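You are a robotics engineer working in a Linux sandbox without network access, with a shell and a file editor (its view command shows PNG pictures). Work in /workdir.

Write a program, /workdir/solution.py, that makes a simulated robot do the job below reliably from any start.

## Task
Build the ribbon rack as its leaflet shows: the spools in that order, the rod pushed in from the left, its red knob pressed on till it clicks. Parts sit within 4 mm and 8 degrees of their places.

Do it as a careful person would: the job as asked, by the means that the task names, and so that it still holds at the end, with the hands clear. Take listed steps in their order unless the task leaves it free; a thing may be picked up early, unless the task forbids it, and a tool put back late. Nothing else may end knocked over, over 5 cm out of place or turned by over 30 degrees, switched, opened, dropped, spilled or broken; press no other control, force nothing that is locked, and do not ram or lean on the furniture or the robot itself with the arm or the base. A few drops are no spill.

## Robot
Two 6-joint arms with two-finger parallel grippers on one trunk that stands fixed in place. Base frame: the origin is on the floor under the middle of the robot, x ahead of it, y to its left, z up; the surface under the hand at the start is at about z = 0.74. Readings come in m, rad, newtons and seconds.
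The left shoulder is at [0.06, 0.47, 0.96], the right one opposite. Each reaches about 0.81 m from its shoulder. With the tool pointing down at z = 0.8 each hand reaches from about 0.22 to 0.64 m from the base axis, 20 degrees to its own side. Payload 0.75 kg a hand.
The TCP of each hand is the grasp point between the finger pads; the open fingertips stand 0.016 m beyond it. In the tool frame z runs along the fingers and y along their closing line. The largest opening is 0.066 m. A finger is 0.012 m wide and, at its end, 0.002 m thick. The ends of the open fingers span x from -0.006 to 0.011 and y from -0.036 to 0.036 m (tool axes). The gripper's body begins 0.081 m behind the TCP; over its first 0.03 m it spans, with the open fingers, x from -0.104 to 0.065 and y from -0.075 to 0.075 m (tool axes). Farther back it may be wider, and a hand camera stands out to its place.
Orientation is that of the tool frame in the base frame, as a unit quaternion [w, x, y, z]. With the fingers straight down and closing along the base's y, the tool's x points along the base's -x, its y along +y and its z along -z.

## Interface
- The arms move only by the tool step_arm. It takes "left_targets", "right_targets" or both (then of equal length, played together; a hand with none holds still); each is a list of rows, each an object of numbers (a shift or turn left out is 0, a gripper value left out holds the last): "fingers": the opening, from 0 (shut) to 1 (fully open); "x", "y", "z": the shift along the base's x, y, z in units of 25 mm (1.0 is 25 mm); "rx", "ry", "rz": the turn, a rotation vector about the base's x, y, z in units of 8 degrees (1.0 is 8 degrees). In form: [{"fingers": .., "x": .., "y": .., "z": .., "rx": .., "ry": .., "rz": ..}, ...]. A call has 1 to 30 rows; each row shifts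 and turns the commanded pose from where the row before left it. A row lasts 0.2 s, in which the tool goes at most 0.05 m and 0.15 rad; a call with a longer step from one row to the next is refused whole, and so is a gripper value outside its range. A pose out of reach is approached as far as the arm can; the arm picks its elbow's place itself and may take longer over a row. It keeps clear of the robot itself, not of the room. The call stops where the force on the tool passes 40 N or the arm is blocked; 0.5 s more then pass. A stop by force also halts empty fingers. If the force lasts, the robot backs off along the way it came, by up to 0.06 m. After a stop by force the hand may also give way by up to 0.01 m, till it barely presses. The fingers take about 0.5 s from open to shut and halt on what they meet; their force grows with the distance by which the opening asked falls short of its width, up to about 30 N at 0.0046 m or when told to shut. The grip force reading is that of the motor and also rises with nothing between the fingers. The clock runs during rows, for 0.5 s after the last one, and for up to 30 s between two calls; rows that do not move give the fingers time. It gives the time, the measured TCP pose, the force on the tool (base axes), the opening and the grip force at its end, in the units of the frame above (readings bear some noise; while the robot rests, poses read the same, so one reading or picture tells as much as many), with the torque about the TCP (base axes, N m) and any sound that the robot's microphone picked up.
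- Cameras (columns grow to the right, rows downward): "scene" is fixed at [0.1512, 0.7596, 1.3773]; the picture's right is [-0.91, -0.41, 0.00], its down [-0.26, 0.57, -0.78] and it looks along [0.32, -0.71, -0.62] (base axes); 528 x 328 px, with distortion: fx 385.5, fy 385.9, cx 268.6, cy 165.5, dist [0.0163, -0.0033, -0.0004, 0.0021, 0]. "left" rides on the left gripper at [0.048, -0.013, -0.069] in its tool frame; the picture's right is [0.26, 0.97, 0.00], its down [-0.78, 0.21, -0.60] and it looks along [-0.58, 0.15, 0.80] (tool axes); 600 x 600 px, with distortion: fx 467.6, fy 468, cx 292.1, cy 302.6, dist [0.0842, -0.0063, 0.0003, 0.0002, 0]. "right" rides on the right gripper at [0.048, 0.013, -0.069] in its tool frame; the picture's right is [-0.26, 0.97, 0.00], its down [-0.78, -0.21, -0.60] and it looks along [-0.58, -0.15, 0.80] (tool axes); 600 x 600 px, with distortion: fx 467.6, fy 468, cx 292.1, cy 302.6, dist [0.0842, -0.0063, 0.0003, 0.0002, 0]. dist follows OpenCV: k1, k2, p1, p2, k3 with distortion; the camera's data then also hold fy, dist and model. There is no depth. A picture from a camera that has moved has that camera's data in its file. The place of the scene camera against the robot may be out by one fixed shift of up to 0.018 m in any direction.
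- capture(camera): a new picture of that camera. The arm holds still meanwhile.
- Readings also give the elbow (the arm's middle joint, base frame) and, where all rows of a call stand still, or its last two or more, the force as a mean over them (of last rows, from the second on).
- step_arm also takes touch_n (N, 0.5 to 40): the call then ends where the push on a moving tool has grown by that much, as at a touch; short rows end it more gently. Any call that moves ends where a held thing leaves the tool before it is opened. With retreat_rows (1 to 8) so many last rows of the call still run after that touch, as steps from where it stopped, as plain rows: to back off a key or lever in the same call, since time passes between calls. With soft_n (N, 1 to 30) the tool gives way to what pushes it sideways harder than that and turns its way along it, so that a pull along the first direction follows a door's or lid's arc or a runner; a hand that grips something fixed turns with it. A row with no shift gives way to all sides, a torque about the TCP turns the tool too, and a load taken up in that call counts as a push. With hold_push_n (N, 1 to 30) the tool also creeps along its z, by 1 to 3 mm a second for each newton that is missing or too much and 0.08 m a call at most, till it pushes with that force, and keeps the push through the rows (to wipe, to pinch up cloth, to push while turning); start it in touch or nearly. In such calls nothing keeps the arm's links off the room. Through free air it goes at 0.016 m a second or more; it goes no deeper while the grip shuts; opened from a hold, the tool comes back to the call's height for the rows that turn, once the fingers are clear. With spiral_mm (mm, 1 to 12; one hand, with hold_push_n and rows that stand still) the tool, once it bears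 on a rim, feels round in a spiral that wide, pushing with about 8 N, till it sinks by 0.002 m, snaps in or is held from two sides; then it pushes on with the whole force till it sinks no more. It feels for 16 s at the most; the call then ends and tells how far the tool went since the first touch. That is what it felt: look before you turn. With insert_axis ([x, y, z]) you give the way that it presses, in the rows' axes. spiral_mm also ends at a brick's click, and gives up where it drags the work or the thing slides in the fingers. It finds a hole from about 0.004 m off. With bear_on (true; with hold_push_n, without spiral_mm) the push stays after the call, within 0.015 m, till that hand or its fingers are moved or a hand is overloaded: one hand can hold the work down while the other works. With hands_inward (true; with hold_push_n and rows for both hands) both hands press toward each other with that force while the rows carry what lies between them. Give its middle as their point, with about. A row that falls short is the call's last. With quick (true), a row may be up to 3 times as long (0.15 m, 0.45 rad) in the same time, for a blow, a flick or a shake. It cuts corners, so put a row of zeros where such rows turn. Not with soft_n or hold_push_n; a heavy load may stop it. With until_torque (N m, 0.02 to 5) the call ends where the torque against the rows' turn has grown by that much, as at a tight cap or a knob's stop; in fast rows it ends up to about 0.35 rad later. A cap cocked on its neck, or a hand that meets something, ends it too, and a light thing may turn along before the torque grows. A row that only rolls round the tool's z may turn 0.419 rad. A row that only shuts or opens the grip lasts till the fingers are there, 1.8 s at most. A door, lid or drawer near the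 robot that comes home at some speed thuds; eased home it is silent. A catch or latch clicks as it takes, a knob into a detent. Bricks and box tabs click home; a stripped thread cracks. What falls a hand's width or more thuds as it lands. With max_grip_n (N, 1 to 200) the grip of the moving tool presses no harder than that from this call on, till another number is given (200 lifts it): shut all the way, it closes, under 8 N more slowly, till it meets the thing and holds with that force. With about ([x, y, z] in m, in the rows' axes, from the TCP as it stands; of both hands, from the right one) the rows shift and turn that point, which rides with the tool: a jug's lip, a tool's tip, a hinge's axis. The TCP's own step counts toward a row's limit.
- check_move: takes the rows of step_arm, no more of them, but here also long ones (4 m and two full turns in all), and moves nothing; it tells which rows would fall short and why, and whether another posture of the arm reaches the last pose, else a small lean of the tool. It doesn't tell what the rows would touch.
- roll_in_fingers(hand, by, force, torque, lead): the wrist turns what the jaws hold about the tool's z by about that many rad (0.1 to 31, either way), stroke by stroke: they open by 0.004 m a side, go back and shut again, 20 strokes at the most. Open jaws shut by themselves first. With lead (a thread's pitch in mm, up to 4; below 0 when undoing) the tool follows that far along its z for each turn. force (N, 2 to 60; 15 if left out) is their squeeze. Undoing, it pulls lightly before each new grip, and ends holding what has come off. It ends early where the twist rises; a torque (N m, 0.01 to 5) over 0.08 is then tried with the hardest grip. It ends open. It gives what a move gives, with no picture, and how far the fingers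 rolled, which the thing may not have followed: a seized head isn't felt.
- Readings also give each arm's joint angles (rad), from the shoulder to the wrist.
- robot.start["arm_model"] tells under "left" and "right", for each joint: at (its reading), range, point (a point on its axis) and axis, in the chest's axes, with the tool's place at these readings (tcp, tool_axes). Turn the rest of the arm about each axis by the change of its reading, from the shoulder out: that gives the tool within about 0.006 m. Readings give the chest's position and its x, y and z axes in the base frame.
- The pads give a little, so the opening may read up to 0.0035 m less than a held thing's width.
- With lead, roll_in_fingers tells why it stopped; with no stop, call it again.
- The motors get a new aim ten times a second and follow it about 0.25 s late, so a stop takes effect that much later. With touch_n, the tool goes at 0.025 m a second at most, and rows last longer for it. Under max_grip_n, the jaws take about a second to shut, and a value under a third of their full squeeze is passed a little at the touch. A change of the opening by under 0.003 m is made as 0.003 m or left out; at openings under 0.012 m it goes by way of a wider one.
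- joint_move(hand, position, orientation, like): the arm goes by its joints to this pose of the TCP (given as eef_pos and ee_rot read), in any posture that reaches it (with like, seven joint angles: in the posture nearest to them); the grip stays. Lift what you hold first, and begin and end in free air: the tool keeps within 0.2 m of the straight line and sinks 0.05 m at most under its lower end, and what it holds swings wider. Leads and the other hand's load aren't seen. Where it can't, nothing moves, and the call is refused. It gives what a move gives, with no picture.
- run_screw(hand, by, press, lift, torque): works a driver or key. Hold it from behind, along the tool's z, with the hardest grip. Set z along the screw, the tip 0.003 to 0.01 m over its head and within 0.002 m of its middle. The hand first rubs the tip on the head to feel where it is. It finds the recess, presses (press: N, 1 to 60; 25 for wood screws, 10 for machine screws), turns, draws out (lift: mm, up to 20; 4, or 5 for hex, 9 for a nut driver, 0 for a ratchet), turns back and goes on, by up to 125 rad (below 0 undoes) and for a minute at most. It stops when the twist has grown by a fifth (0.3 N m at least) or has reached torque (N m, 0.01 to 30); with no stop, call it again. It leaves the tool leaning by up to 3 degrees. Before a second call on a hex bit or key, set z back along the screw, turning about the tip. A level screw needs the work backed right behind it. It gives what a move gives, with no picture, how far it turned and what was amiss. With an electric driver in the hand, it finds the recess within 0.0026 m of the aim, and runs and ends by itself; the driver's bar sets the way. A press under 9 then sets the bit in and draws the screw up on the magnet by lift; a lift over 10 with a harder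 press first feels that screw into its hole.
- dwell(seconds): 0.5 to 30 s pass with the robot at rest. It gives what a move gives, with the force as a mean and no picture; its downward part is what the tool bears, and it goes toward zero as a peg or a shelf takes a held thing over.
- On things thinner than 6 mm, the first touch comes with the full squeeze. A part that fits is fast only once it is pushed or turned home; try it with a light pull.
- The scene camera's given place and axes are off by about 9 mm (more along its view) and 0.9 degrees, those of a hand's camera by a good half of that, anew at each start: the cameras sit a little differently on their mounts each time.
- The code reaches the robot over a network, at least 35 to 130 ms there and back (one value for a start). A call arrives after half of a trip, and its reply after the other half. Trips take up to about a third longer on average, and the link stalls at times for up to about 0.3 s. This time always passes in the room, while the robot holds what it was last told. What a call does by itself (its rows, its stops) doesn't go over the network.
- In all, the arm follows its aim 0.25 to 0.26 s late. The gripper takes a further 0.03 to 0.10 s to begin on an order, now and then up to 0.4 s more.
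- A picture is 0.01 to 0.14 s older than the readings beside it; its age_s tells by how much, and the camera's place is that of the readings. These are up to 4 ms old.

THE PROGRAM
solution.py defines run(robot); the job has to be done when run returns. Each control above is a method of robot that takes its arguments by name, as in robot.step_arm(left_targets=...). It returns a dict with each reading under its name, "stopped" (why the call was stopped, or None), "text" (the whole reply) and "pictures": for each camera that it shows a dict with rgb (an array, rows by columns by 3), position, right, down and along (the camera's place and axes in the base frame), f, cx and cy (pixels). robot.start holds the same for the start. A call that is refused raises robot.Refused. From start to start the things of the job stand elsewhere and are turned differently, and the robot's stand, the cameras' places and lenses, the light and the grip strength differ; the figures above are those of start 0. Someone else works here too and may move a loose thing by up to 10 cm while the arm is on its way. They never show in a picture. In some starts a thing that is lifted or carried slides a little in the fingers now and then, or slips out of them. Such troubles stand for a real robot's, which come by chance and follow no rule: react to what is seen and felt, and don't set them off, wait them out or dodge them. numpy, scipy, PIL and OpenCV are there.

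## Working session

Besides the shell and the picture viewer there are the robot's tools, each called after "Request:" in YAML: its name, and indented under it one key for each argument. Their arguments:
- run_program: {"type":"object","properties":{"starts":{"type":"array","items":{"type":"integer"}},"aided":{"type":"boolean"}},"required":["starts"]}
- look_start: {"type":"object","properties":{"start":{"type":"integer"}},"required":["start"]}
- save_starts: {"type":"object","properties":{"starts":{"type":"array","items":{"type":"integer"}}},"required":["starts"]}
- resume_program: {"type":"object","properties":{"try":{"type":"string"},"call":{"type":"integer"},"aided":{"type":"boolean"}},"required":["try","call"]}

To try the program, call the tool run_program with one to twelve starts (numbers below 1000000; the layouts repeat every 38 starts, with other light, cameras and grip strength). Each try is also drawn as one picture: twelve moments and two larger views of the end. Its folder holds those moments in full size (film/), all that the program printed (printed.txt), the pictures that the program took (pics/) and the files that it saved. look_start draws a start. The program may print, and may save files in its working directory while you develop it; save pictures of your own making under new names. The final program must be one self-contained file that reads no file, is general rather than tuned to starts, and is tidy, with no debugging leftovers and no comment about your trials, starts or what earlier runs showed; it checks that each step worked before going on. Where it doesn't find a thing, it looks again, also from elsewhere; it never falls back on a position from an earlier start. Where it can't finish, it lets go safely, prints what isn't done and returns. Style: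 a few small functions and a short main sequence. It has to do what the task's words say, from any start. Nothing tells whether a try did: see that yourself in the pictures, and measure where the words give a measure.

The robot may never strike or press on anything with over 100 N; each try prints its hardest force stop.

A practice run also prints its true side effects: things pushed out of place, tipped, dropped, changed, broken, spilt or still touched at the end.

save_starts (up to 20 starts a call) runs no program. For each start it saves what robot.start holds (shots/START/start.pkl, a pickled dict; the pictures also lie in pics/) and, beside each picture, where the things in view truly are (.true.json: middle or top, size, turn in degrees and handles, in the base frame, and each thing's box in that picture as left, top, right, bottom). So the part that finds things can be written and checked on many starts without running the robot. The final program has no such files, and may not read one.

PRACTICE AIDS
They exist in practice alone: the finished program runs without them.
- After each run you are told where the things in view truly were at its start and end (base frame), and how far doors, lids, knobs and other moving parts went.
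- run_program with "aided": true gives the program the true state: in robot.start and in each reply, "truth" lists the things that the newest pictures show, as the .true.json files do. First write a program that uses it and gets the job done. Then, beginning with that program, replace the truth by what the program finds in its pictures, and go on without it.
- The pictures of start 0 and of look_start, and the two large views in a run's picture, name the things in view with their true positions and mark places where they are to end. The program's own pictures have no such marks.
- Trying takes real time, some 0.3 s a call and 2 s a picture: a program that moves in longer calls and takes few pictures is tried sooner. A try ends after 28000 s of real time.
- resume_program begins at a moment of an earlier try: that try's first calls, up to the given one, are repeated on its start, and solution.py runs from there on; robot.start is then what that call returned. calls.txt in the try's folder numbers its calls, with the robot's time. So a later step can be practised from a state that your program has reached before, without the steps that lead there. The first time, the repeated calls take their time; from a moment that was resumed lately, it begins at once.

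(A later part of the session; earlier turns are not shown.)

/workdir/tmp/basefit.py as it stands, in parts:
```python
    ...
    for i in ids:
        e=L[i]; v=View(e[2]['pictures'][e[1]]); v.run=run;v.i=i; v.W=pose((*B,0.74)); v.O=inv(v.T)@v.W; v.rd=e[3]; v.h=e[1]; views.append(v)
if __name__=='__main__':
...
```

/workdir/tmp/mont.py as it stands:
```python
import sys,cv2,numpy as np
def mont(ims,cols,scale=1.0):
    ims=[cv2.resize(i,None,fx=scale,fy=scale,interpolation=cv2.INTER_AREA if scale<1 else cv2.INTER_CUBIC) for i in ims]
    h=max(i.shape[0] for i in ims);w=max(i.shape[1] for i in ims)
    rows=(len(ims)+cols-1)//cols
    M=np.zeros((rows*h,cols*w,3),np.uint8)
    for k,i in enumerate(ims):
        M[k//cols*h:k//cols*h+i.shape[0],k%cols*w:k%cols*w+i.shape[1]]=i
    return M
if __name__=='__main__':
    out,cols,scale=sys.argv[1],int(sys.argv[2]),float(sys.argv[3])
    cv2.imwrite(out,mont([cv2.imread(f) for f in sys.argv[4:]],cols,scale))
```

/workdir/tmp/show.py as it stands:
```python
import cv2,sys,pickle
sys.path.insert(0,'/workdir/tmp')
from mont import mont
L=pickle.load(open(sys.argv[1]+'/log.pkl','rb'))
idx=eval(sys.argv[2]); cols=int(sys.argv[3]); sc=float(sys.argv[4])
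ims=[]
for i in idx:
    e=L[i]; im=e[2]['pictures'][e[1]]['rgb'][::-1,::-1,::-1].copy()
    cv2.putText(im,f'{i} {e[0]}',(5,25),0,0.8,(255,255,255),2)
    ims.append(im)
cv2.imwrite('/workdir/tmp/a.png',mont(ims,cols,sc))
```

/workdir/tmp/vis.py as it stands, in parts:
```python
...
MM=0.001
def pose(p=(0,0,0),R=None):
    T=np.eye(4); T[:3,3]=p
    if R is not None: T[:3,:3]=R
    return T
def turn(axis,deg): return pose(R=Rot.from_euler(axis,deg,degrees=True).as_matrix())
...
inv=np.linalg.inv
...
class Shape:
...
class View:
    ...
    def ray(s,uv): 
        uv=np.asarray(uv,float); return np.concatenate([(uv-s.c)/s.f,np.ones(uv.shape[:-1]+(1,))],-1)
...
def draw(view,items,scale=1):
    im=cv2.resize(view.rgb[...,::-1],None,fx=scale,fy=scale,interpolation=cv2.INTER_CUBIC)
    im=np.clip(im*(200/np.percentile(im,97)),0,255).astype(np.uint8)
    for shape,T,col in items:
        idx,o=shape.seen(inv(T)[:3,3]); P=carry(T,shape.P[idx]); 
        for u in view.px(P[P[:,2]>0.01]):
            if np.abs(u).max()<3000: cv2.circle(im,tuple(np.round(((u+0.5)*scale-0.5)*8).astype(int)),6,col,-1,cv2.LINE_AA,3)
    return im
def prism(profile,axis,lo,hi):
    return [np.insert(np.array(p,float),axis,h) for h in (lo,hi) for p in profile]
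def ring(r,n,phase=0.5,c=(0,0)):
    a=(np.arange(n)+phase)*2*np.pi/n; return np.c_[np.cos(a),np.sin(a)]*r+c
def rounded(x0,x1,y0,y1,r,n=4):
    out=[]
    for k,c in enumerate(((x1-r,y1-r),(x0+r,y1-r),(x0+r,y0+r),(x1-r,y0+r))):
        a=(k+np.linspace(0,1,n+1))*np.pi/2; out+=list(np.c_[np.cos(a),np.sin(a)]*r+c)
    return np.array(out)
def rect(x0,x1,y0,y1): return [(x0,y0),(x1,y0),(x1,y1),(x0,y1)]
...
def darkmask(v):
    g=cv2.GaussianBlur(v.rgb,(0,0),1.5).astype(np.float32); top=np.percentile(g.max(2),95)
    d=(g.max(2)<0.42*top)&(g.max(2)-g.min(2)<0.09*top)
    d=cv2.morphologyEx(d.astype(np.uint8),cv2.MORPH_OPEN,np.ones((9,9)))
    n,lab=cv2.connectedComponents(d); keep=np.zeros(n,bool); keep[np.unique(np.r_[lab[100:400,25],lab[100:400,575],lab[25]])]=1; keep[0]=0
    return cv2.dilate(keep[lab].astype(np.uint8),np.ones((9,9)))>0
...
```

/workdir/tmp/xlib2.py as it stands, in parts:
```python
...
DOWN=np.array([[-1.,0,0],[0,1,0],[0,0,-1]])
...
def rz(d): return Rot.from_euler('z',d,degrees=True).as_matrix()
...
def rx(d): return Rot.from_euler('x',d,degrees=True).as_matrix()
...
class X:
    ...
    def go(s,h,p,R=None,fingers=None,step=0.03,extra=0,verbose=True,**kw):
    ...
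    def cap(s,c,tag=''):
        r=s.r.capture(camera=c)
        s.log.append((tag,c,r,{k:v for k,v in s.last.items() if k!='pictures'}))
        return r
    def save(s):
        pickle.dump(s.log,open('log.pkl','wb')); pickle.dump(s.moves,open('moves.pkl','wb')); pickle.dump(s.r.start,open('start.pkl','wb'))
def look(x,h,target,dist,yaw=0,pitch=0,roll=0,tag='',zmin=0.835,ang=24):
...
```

View /workdir/tmp/a.png

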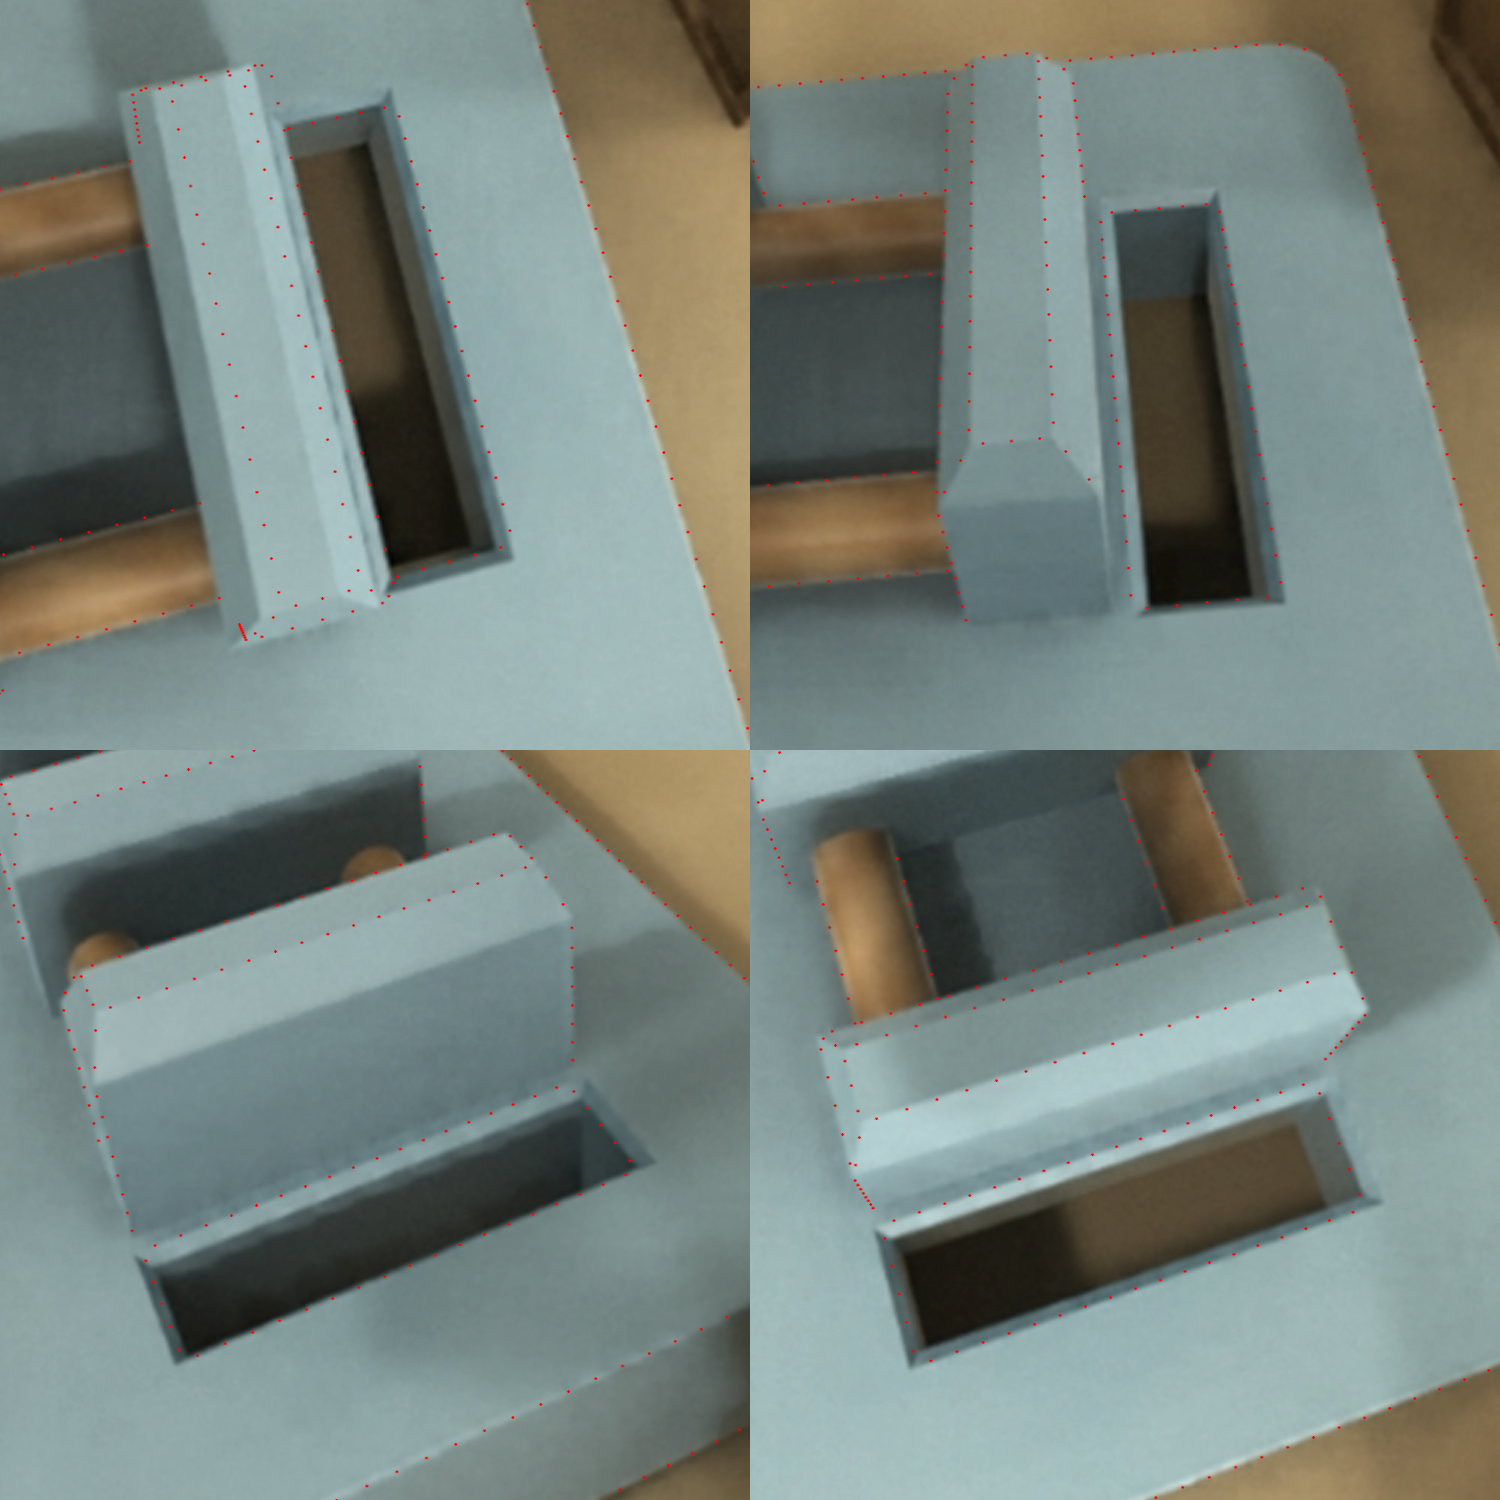

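```bash
cd /workdir; cat tmp/xlib2.py - > solution.py <<'E'
def run(robot):
    x=X(robot)
    x.go('left',[0.33,0.3,0.86]); x.go('right',[0.33,-0.15,0.9])
    for f in (1,0.75,0.5,0.3,0.15,0):
        for h in ('left','right'):
            x.go(h,x.cmd[h][0],fingers=f,extra=2); x.cap(h,'fing%g'%f)
    # one hand looks at the other
    x.go('right',[0.36,-0.08,0.92],DOWN,fingers=1)
    look(x,'left',[0.36,-0.08,0.95],0.25,yaw=-90,pitch=55,tag='other',ang=30)
    x.go('left',x.cmd['left'][0],fingers=1,extra=2); x.cap('left','other')
    x.go('right',[0.36,-0.08,0.92],rz(90)@DOWN); x.cap('left','other')
    x.go('right',[0.36,-0.08,0.92],rz(-80)@DOWN); x.cap('left','other')
    R=rz(7)@DOWN
    P=np.array([0.296+0.02,-0.297+0.004,0.802])+[0.004,0.007,0]
    x.go('right',P+[0,0,0.06],R,fingers=0.7); x.cap('right','pre')
    x.go('right',P,R,step=0.01); x.cap('right','pre')
    x.go('right',P,R,fingers=0,extra=3); x.cap('right','held')
    x.go('right',P+[0,0,0.06],R,step=0.01); x.cap('right','held')
    x.go('right',[0.36,-0.08,0.95],DOWN); x.cap('right','held'); x.cap('left','plate')
    look(x,'left',[0.35,-0.08,0.93],0.17,yaw=-90,pitch=55,tag='plate',ang=30)
    x.go('right',[0.36,-0.08,0.95],rz(45)@DOWN); x.cap('left','plate')
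    x.go('right',[0.36,-0.08,0.95],rz(90)@DOWN); x.cap('left','plate')
    x.go('right',[0.36,-0.08,0.95],rz(-60)@DOWN); x.cap('left','plate')
    x.go('right',[0.36,-0.08,0.95],rx(30)@DOWN); x.cap('left','plate')
    x.go('right',[0.36,-0.2,0.95],DOWN)
    x.go('left',[0.36,0.10,0.88],DOWN,fingers=0)
    x.go('left',[0.36,0.085,0.77],DOWN,step=0.01)
    for k in range(8):
        x.go('left',[0.36,0.08-0.007*k,0.77],DOWN,step=0.003)
    x.cap('left','pushed')
    x.go('left',[0.36,0.09,0.77],DOWN)
    x.go('left',[0.36,0.09,0.9],DOWN)
    x.save()
E
```

```text
(no output)
```

Request:
run_program:
  starts: [8]
  aided: true

```text
start 8: the program ran to its end; ended at 79 s after 70 calls; force stops 0; side effects: rr cheek0 is still touched; picture: runs/007_start8/film.png
truly, at the start (base frame, m): end plate middle [0.296, -0.297, 0.779], turned -83.0 degrees; end plate middle [0.302, -0.345, 0.779], turned -83.0 degrees; measuring bar middle [0.267, -0.145, 0.749], turned -68.0 degrees; ribbon spool middle [0.457, -0.272, 0.771], turned -172.0 degrees; ribbon spool middle [0.447, -0.2, 0.771], turned -172.0 degrees; ribbon spool middle [0.463, -0.307, 0.771], turned -172.0 degrees; ribbon spool middle [0.452, -0.236, 0.771], turned -172.0 degrees; ribbon rod middle [0.222, 0.138, 0.748], turned 102.0 degrees; rod knob middle [0.412, 0.145, 0.751], turned 125.0 degrees; ribbon rack base middle [0.393, -0.055, 0.762], turned -90.0 degrees; slotted holder middle [0.317, -0.319, 0.75], turned -83.0 degrees; card reel holder middle [0.455, -0.254, 0.751], turned -82.0 degrees; spool pin middle [0.285, 0.34, 0.781], turned 0.0 degrees; cone holder middle [0.395, 0.335, 0.76], turned 0.0 degrees; ribbon rack leaflet middle [0.679, -0.031, 0.873],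 turned -86.0 degrees; spool pin middle [0.285, 0.38, 0.781], turned 0.0 degrees
truly, at the end (base frame, m): end plate middle [0.333, -0.195, 0.916], turned -89.0 degrees; end plate middle [0.296, -0.336, 0.779], turned -81.0 degrees; measuring bar middle [0.267, -0.145, 0.749], turned -68.0 degrees; ribbon spool middle [0.457, -0.272, 0.771], turned -172.0 degrees; ribbon spool middle [0.447, -0.2, 0.771], turned -172.0 degrees; ribbon spool middle [0.463, -0.307, 0.771], turned -172.0 degrees; ribbon spool middle [0.452, -0.236, 0.771], turned -172.0 degrees; ribbon rod middle [0.222, 0.138, 0.748], turned 102.0 degrees; ribbon rack base middle [0.393, -0.054, 0.762], turned -90.0 degrees; card reel holder middle [0.455, -0.254, 0.751], turned -82.0 degrees; slotted holder middle [0.311, -0.31, 0.75], turned -81.0 degrees; cone holder middle [0.395, 0.335, 0.76], turned 0.0 degrees; spool pin middle [0.285, 0.38, 0.781], turned 0.0 degrees; pin holder middle [0.285, 0.38, 0.751], turned -90.0 degrees; cone holder middle [0.47, 0.385, 0.76], turned 0.0 degrees; ribbon rack leaflet middle [0.679, -0.031, 0.873], turned -86.0 degrees
0.862] err mm [-2.4  0.1  1.8] rot [-0.22 -0.13 -0.58] F [4.1, 3.9, -1.2] op 0.0468 38.9
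right cmd [ 0.32  -0.286  0.802] err mm [0.1 0.6 6.9] rot [ 0.27 -0.67 -0.  ] F [1.4, 1.7, 3.2] op 0.0468 40.9
right cmd [ 0.32  -0.286  0.802] err mm [ 0.  -0.5  5.6] rot [ 0.28 -0.79 -0.23] F [1.5, 1.7, 2.1] op 0.0095 42.5
right cmd [ 0.32  -0.286  0.862] err mm [-5.2 -4.  -2.4] rot [-0.61  0.65 -0.12] F [-1.4, -0.2, -5.4] op 0.0095 44.6
right cmd [ 0.36 -0.08  0.95] err mm [-1.4 -5.2 -2.2] rot [-0.69 -0.23  0.11] F [-5.4, -7.6, -1.9] op 0.0095 46.8
left cmd [0.3461 0.0045 0.9445] err mm [-1.9  4.  -0.3] rot [ 0.38  1.39 -1.36] F [-4.9, 5.2, 1.1] op 0.0661 48.1
right cmd [ 0.36 -0.08  0.95] err mm [-2.2 -2.5 -2. ] rot [-0.28  0.38 -0.44] F [-2.4, -2.1, 0.2] op 0.0095 50.1
right cmd [ 0.36 -0.08  0.95] err mm [-2.5 -2.3 -1.7] rot [-0.16  1.13 -0.49] F [-5.0, -6.1, -1.5] op 0.0095 52.2
right cmd [ 0.36 -0.08  0.95] err mm [-0.1 -4.7 -2.2] rot [-1.79  0.11  0.51] F [-5.7, -7.6, -2.5] op 0.0095 57.0
right cmd [ 0.36 -0.08  0.95] err mm [-0.2 -0.8 -7.8] rot [-1.29  0.26 -0.52] F [6.7, 7.7, -1.1] op 0.0095 59.5
right cmd [ 0.36 -0.2   0.95] err mm [-0.1  1.7 -3.8] rot [-0.46  0.34  0.34] F [6.2, 5.1, -0.4] op 0.0095 61.1
left cmd [0.36 0.1  0.88] err mm [-0.3  3.1  3.8] rot [-0.34 -0.46 -0.11] F [-6.1, 6.8, 0.7] op 0.0 64.5
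left cmd [0.36  0.085 0.77 ] err mm [1.3 1.5 7.8] rot [-0.69 -0.69  0.  ] F [0.6, 0.3, 2.4] op 0.0 67.4
left cmd [0.36 0.08 0.77] err mm [-1.1  4.5  3.9] rot [-0.34 -0.46  0.  ] F [-4.8, 7.2, 2.0] op 0.0 68.4
left cmd [0.36  0.073 0.77 ] err mm [-1.5  5.   4.2] rot [-0.34 -0.46  0.  ] F [-4.9, 6.5, 2.4] op 0.0 69.5
left cmd [0.36  0.066 0.77 ] err mm [-0.9  5.3  3.9] rot [-0.34 -0.46  0.  ] F [-4.8, 8.2, 1.6] op 0.0 70.7
left cmd [0.36  0.059 0.77 ] err mm [-1.   5.4  3.2] rot [-0.23 -0.46  0.  ] F [-5.5, 7.6, 1.9] op 0.0 71.9
left cmd [0.36  0.052 0.77 ] err mm [-1.2  5.4  3.4] rot [-0.34 -0.46  0.11] F [-4.4, 8.5, 2.6] op 0.0 73.0
left cmd [0.36  0.045 0.77 ] err mm [-1.6  5.7  2.9] rot [-0.23 -0.46  0.  ] F [-5.2, 8.0, 2.4] op 0.0 74.2
left cmd [0.36  0.038 0.77 ] err mm [-1.   5.1  3. ] rot [-0.23 -0.46  0.  ] F [-5.1, 8.3, 1.7] op 0.0 75.4
left cmd [0.36  0.031 0.77 ] err mm [-0.3  6.2  2.2] rot [-0.11 -0.34  0.  ] F [-5.3, 9.2, 1.4] op 0.0 76.5
left cmd [0.36 0.09 0.77] err mm [-2.3  2.3 -5.1] rot [0.57 0.34 0.34] F [6.1, -7.8, -4.3] op 0.0 77.6
left cmd [0.36 0.09 0.9 ] err mm [-4.4  1.9 -9.2] rot [0.92 0.8  0.  ] F [0.0, -0.5, -3.7] op 0.0 79.1
```

```bash
cd /workdir; grep -v "^right cmd\|^left cmd" runs/007_start8/printed.txt; python tmp/show.py runs/007_start8 "[12,13,14,15,17,18,21,22,23,24,25,27]" 4 0.8
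```

```text
(no output)
```

View /workdir/tmp/a.png

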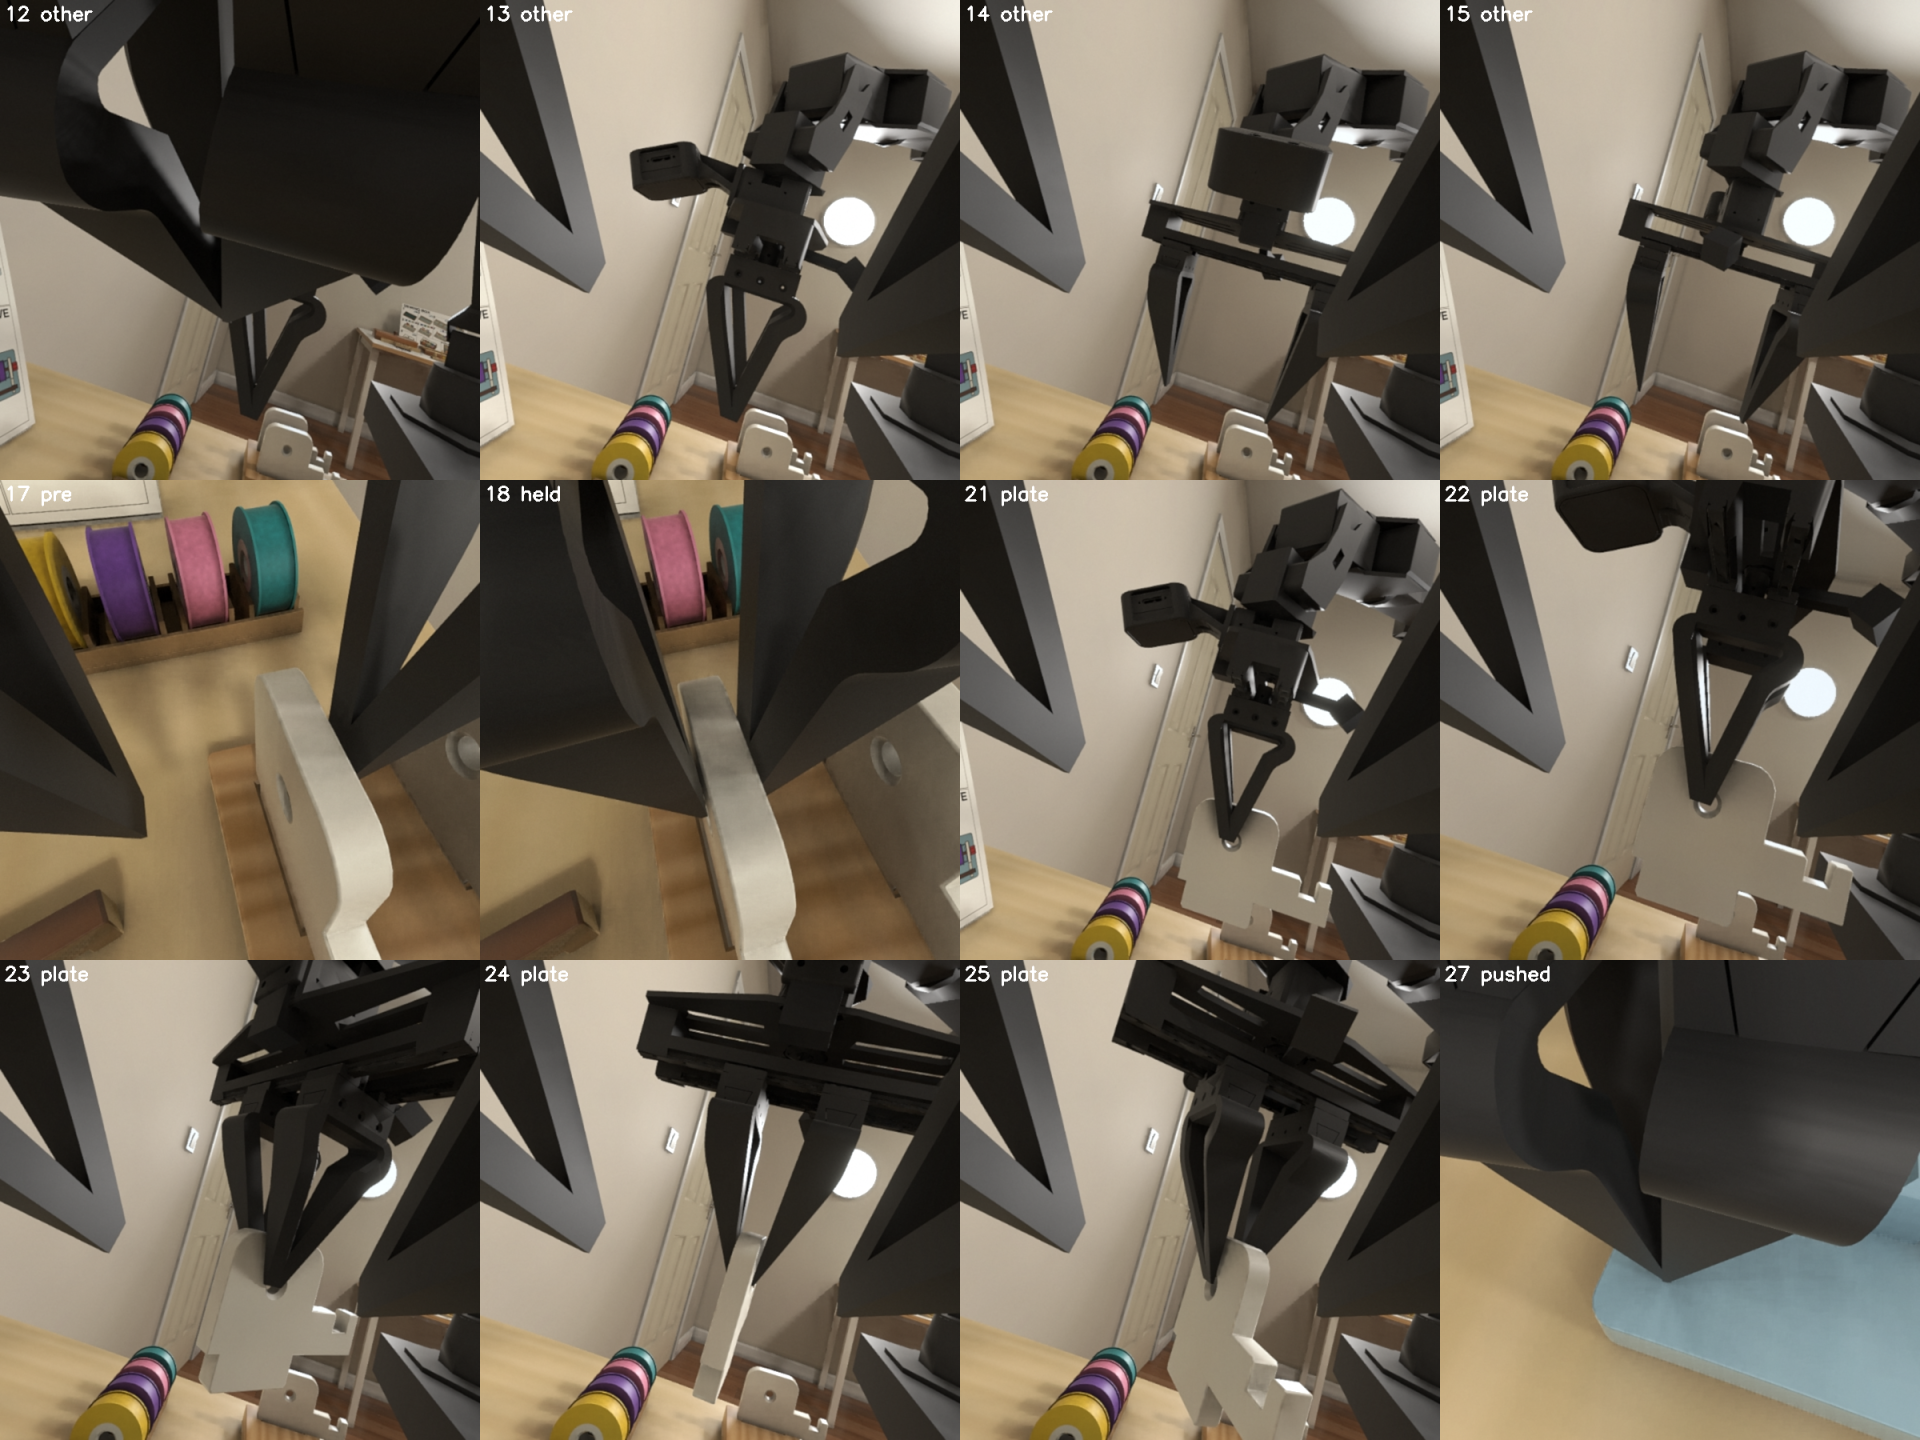

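```bash
cd /workdir/tmp; python - <<'E'
import pickle
from vis import *; from mont import mont
L=pickle.load(open('/workdir/runs/007_start8/log.pkl','rb'))
L6=pickle.load(open('/workdir/runs/006_start8/log.pkl','rb'))
def V(e): return View(e[2]['pictures'][e[1]])
def grid(v,x0,y0,n,s,g=1.0):
    im=cv2.resize(v.rgb[y0:y0+n,x0:x0+n,::-1],None,fx=s,fy=s,interpolation=cv2.INTER_CUBIC)
    im=(255*(im/255.)**g).astype(np.uint8)
    for k in range((x0//50+1)*50,x0+n,50): cv2.putText(im,str(k),(int((k-x0)*s),12),0,0.4,(0,255,0)); cv2.line(im,(int((k-x0+.5)*s),0),(int((k-x0+.5)*s),20),(0,255,0))
    for k in range((y0//50+1)*50,y0+n,50): cv2.putText(im,str(k),(0,int((k-y0)*s)),0,0.4,(0,255,0)); cv2.line(im,(0,int((k-y0+.5)*s)),(20,int((k-y0+.5)*s)),(0,255,0))
    return im
ims=[grid(V(L[22]),230,300,300,3),grid(V(L6[16]),110,300,300,3),grid(V(L[1]),0,0,600,1.5,0.5),grid(V(L[5]),0,0,600,1.5,0.5)]
cv2.imwrite('a.png',mont(ims,2,1))
E
```

```text
(no output)
```

View /workdir/tmp/a.png

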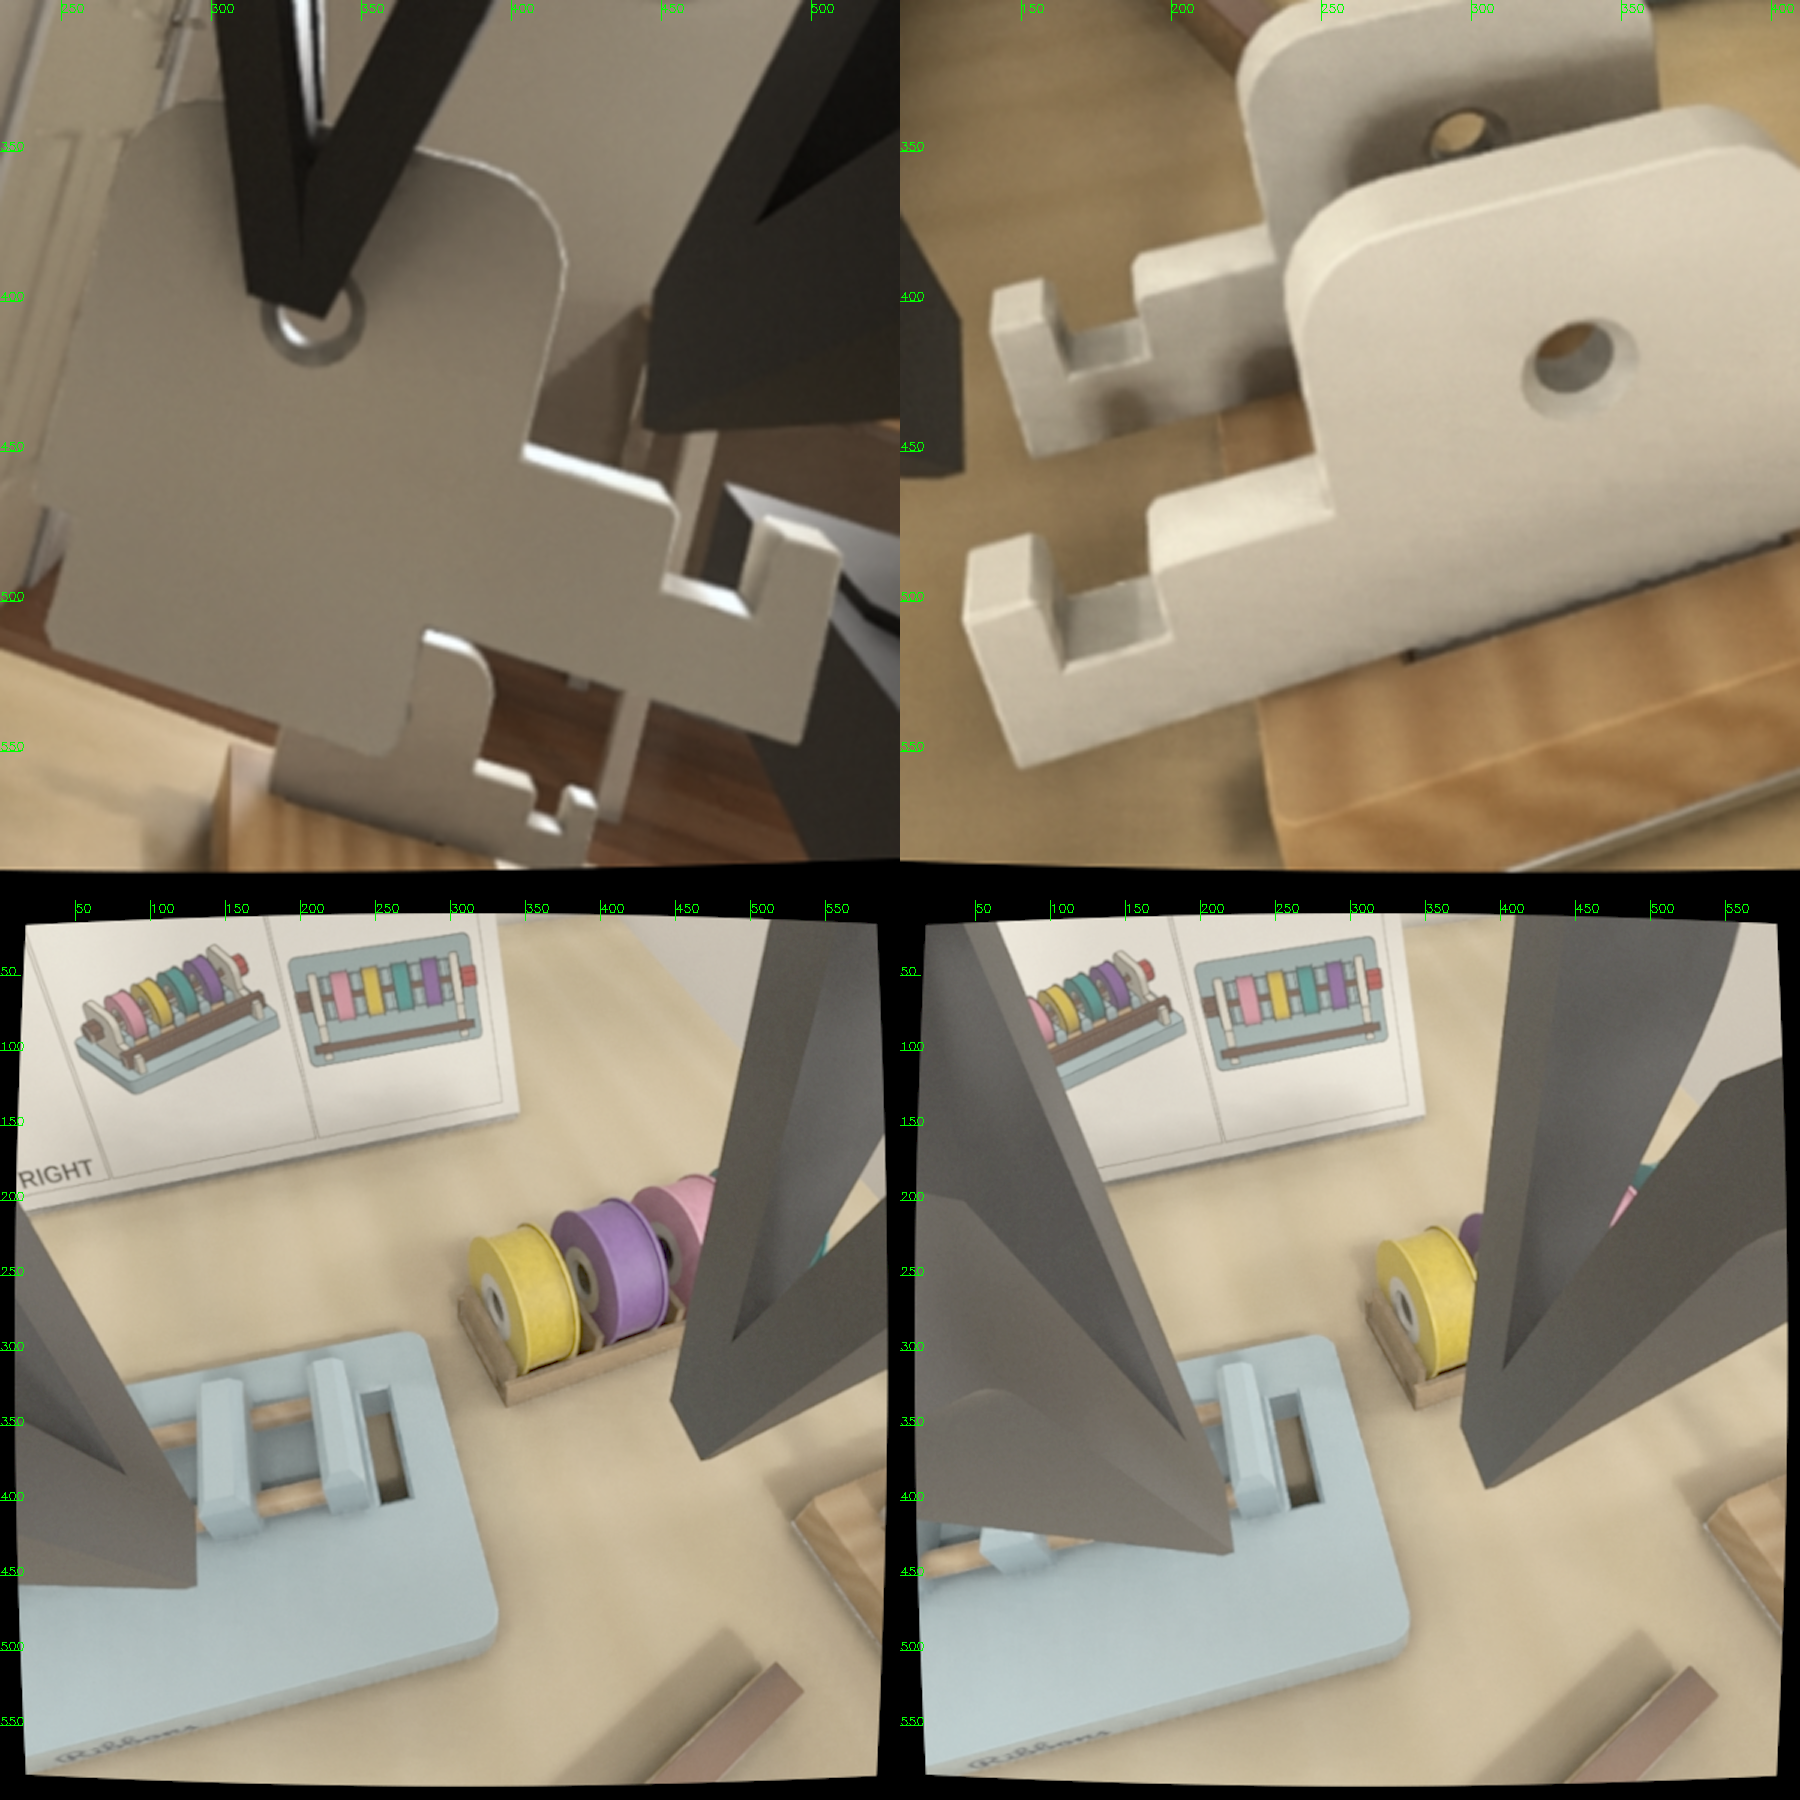

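```bash
cd /workdir/tmp; cat > platefit.py <<'E'
import pickle
from vis import *; from mont import mont
np.set_printoptions(precision=2,suppress=True,linewidth=200)
L=pickle.load(open('/workdir/runs/007_start8/log.pkl','rb'))
L6=pickle.load(open('/workdir/runs/006_start8/log.pkl','rb'))
def V(e): return View(e[2]['pictures'][e[1]])
def plate(p):
    t=p['t']; r=p['r']; a=np.linspace(0,np.pi/2,5)
    body=[(p['xb'],p['zs']),(p['xf'],p['zs'])]+[(p['xf']+r-r*np.cos(k),p['zt']-r+r*np.sin(k)) for k in a]+[(p['xb']-r+r*np.cos(k),p['zt']-r+r*np.sin(k)) for k in a]
    c=p['c']
    pieces=[body,[(p['t0'],p['zs']),(p['t1'],p['zs']),(p['t1'],p['zb']+c),(p['t1']-c,p['zb']),(p['t0']+c,p['zb']),(p['t0'],p['zb']+c)],
      [(p['xf'],p['zs']),(p['xf'],p['za']),(p['n1']+p['nc'],p['za']),(p['n1'],p['za']-p['nc']),(p['n1'],p['zs'])],
      rect(p['n0'],p['n1'],p['zs'],p['zn']),
      [(p['xe'],p['zs']),(p['xe'],p['za']),(p['n0']-p['nc'],p['za']),(p['n0'],p['za']-p['nc']),(p['n0'],p['zs'])]]
    S=[prism(q,1,-t,t) for q in pieces]
    M=[([(x,sg*t,z) for x,z in ring(p['hr'],16)],(0,sg,0)) for sg in (-1,1)]
    return S,M
def pair(p):
    S,M=plate(p); out=[];M2=[]
    for y in (-24,24):
        out+=[np.array(s)+[0,y,0] for s in S]; M2+=[(np.array(m)+[0,y,0],n) for m,n in M]
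    out.append(prism(rounded(p['h0'],p['h1'],-p['hw'],p['hw'],4,2),2,p['zs']-p['hh'],p['zs']))
    return out,M2
p=dict(t=5,r=11,xb=25,xf=-25,zs=-31,zt=23,c=2,t0=-21,t1=21,zb=-47,za=-11,n1=-47,n0=-58,nc=2,zn=-21,xe=-67,hr=6.5,h0=-35,h1=40,hw=45,hh=20)
if __name__=='__main__':
    v=V(L[22]); v.free=v.valid&~darkmask(v)
    uv=np.array([(334,405),(404,453),(496,548),(509,484),(479,506),(450,496),(242,469),(370,515)],float)
    P=np.array([(0,5,0),(-25,5,-11),(-67,5,-31),(-67,5,-11),(-58,5,-21),(-47,5,-21),(25,5,-31),(-21,5,-31)])*MM
    K=np.array([[v.f[0],0,v.c[0]],[0,v.f[1],v.c[1]],[0,0,1]])
    ok,r,t=cv2.solvePnP(P,uv,K,None,flags=cv2.SOLVEPNP_IPPE)
    v.O=pose(t.ravel(),cv2.Rodrigues(r)[0])
    # back-project outline points
    Ti=inv(v.O)
    for name,u in dict(hole=(334,405),inner=(404,453),armend=(496,548),armtop=(509,484),nb0=(479,506),nb1=(450,496),shoulder=(242,469),tabtop=(252,473),tabc0=(245,510),tabc1=(248,518),tabc2=(353,552),tabc3=(361,548),front=(416,395),top=(380,355),back=(262,385),n1=(455,472),n1b=(452,467),n0=(486,480),n0b=(490,477)).items():
        d=Ti[:3,:3]@v.ray(u); print(name,(Ti[:3,3]+d*(0.005-Ti[1,3])/d[1])*1e3)
    sh=Shape(*pair(p)); views=[]
    for i in range(10,18):
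        w=V(L6[i]); w.free=w.valid&~darkmask(w)
        W=pose((0.299,-0.321,0.791))@turn('z',7)@pose((0.021,0,0)); w.W=W
        w.O=inv(w.T)@pose((0.004,0.007,0))@W; views.append(w)
    ims=[draw(v,[(Shape(*plate(p)),v.O,(0,0,255))])]+[draw(w,[(sh,w.O,(0,0,255))]) for w in views]
    cv2.imwrite('a.png',mont(ims,3,1))
E
python platefit.py
```

```text
hole [ 0.98  5.   -1.52]
inner [-27.14   5.   -10.33]
armend [-66.76   5.   -32.11]
armtop [-66.91   5.   -10.43]
nb0 [-57.68   5.   -20.36]
nb1 [-46.65   5.   -19.82]
shoulder [ 24.89   5.   -29.67]
tabtop [ 21.36   5.   -30.03]
tabc0 [ 20.09   5.   -41.54]
tabc1 [ 18.41   5.   -43.63]
tabc2 [-18.17   5.   -45.27]
tabc3 [-20.47   5.   -43.44]
front [-26.44   5.     9.89]
top [-10.22   5.    19.66]
back [26.69  5.   -1.98]
n1 [-46.56   5.   -11.65]
n1b [-45.1    5.   -10.32]
n0 [-58.26   5.   -11.31]
n0b [-59.49   5.    -9.95]
```

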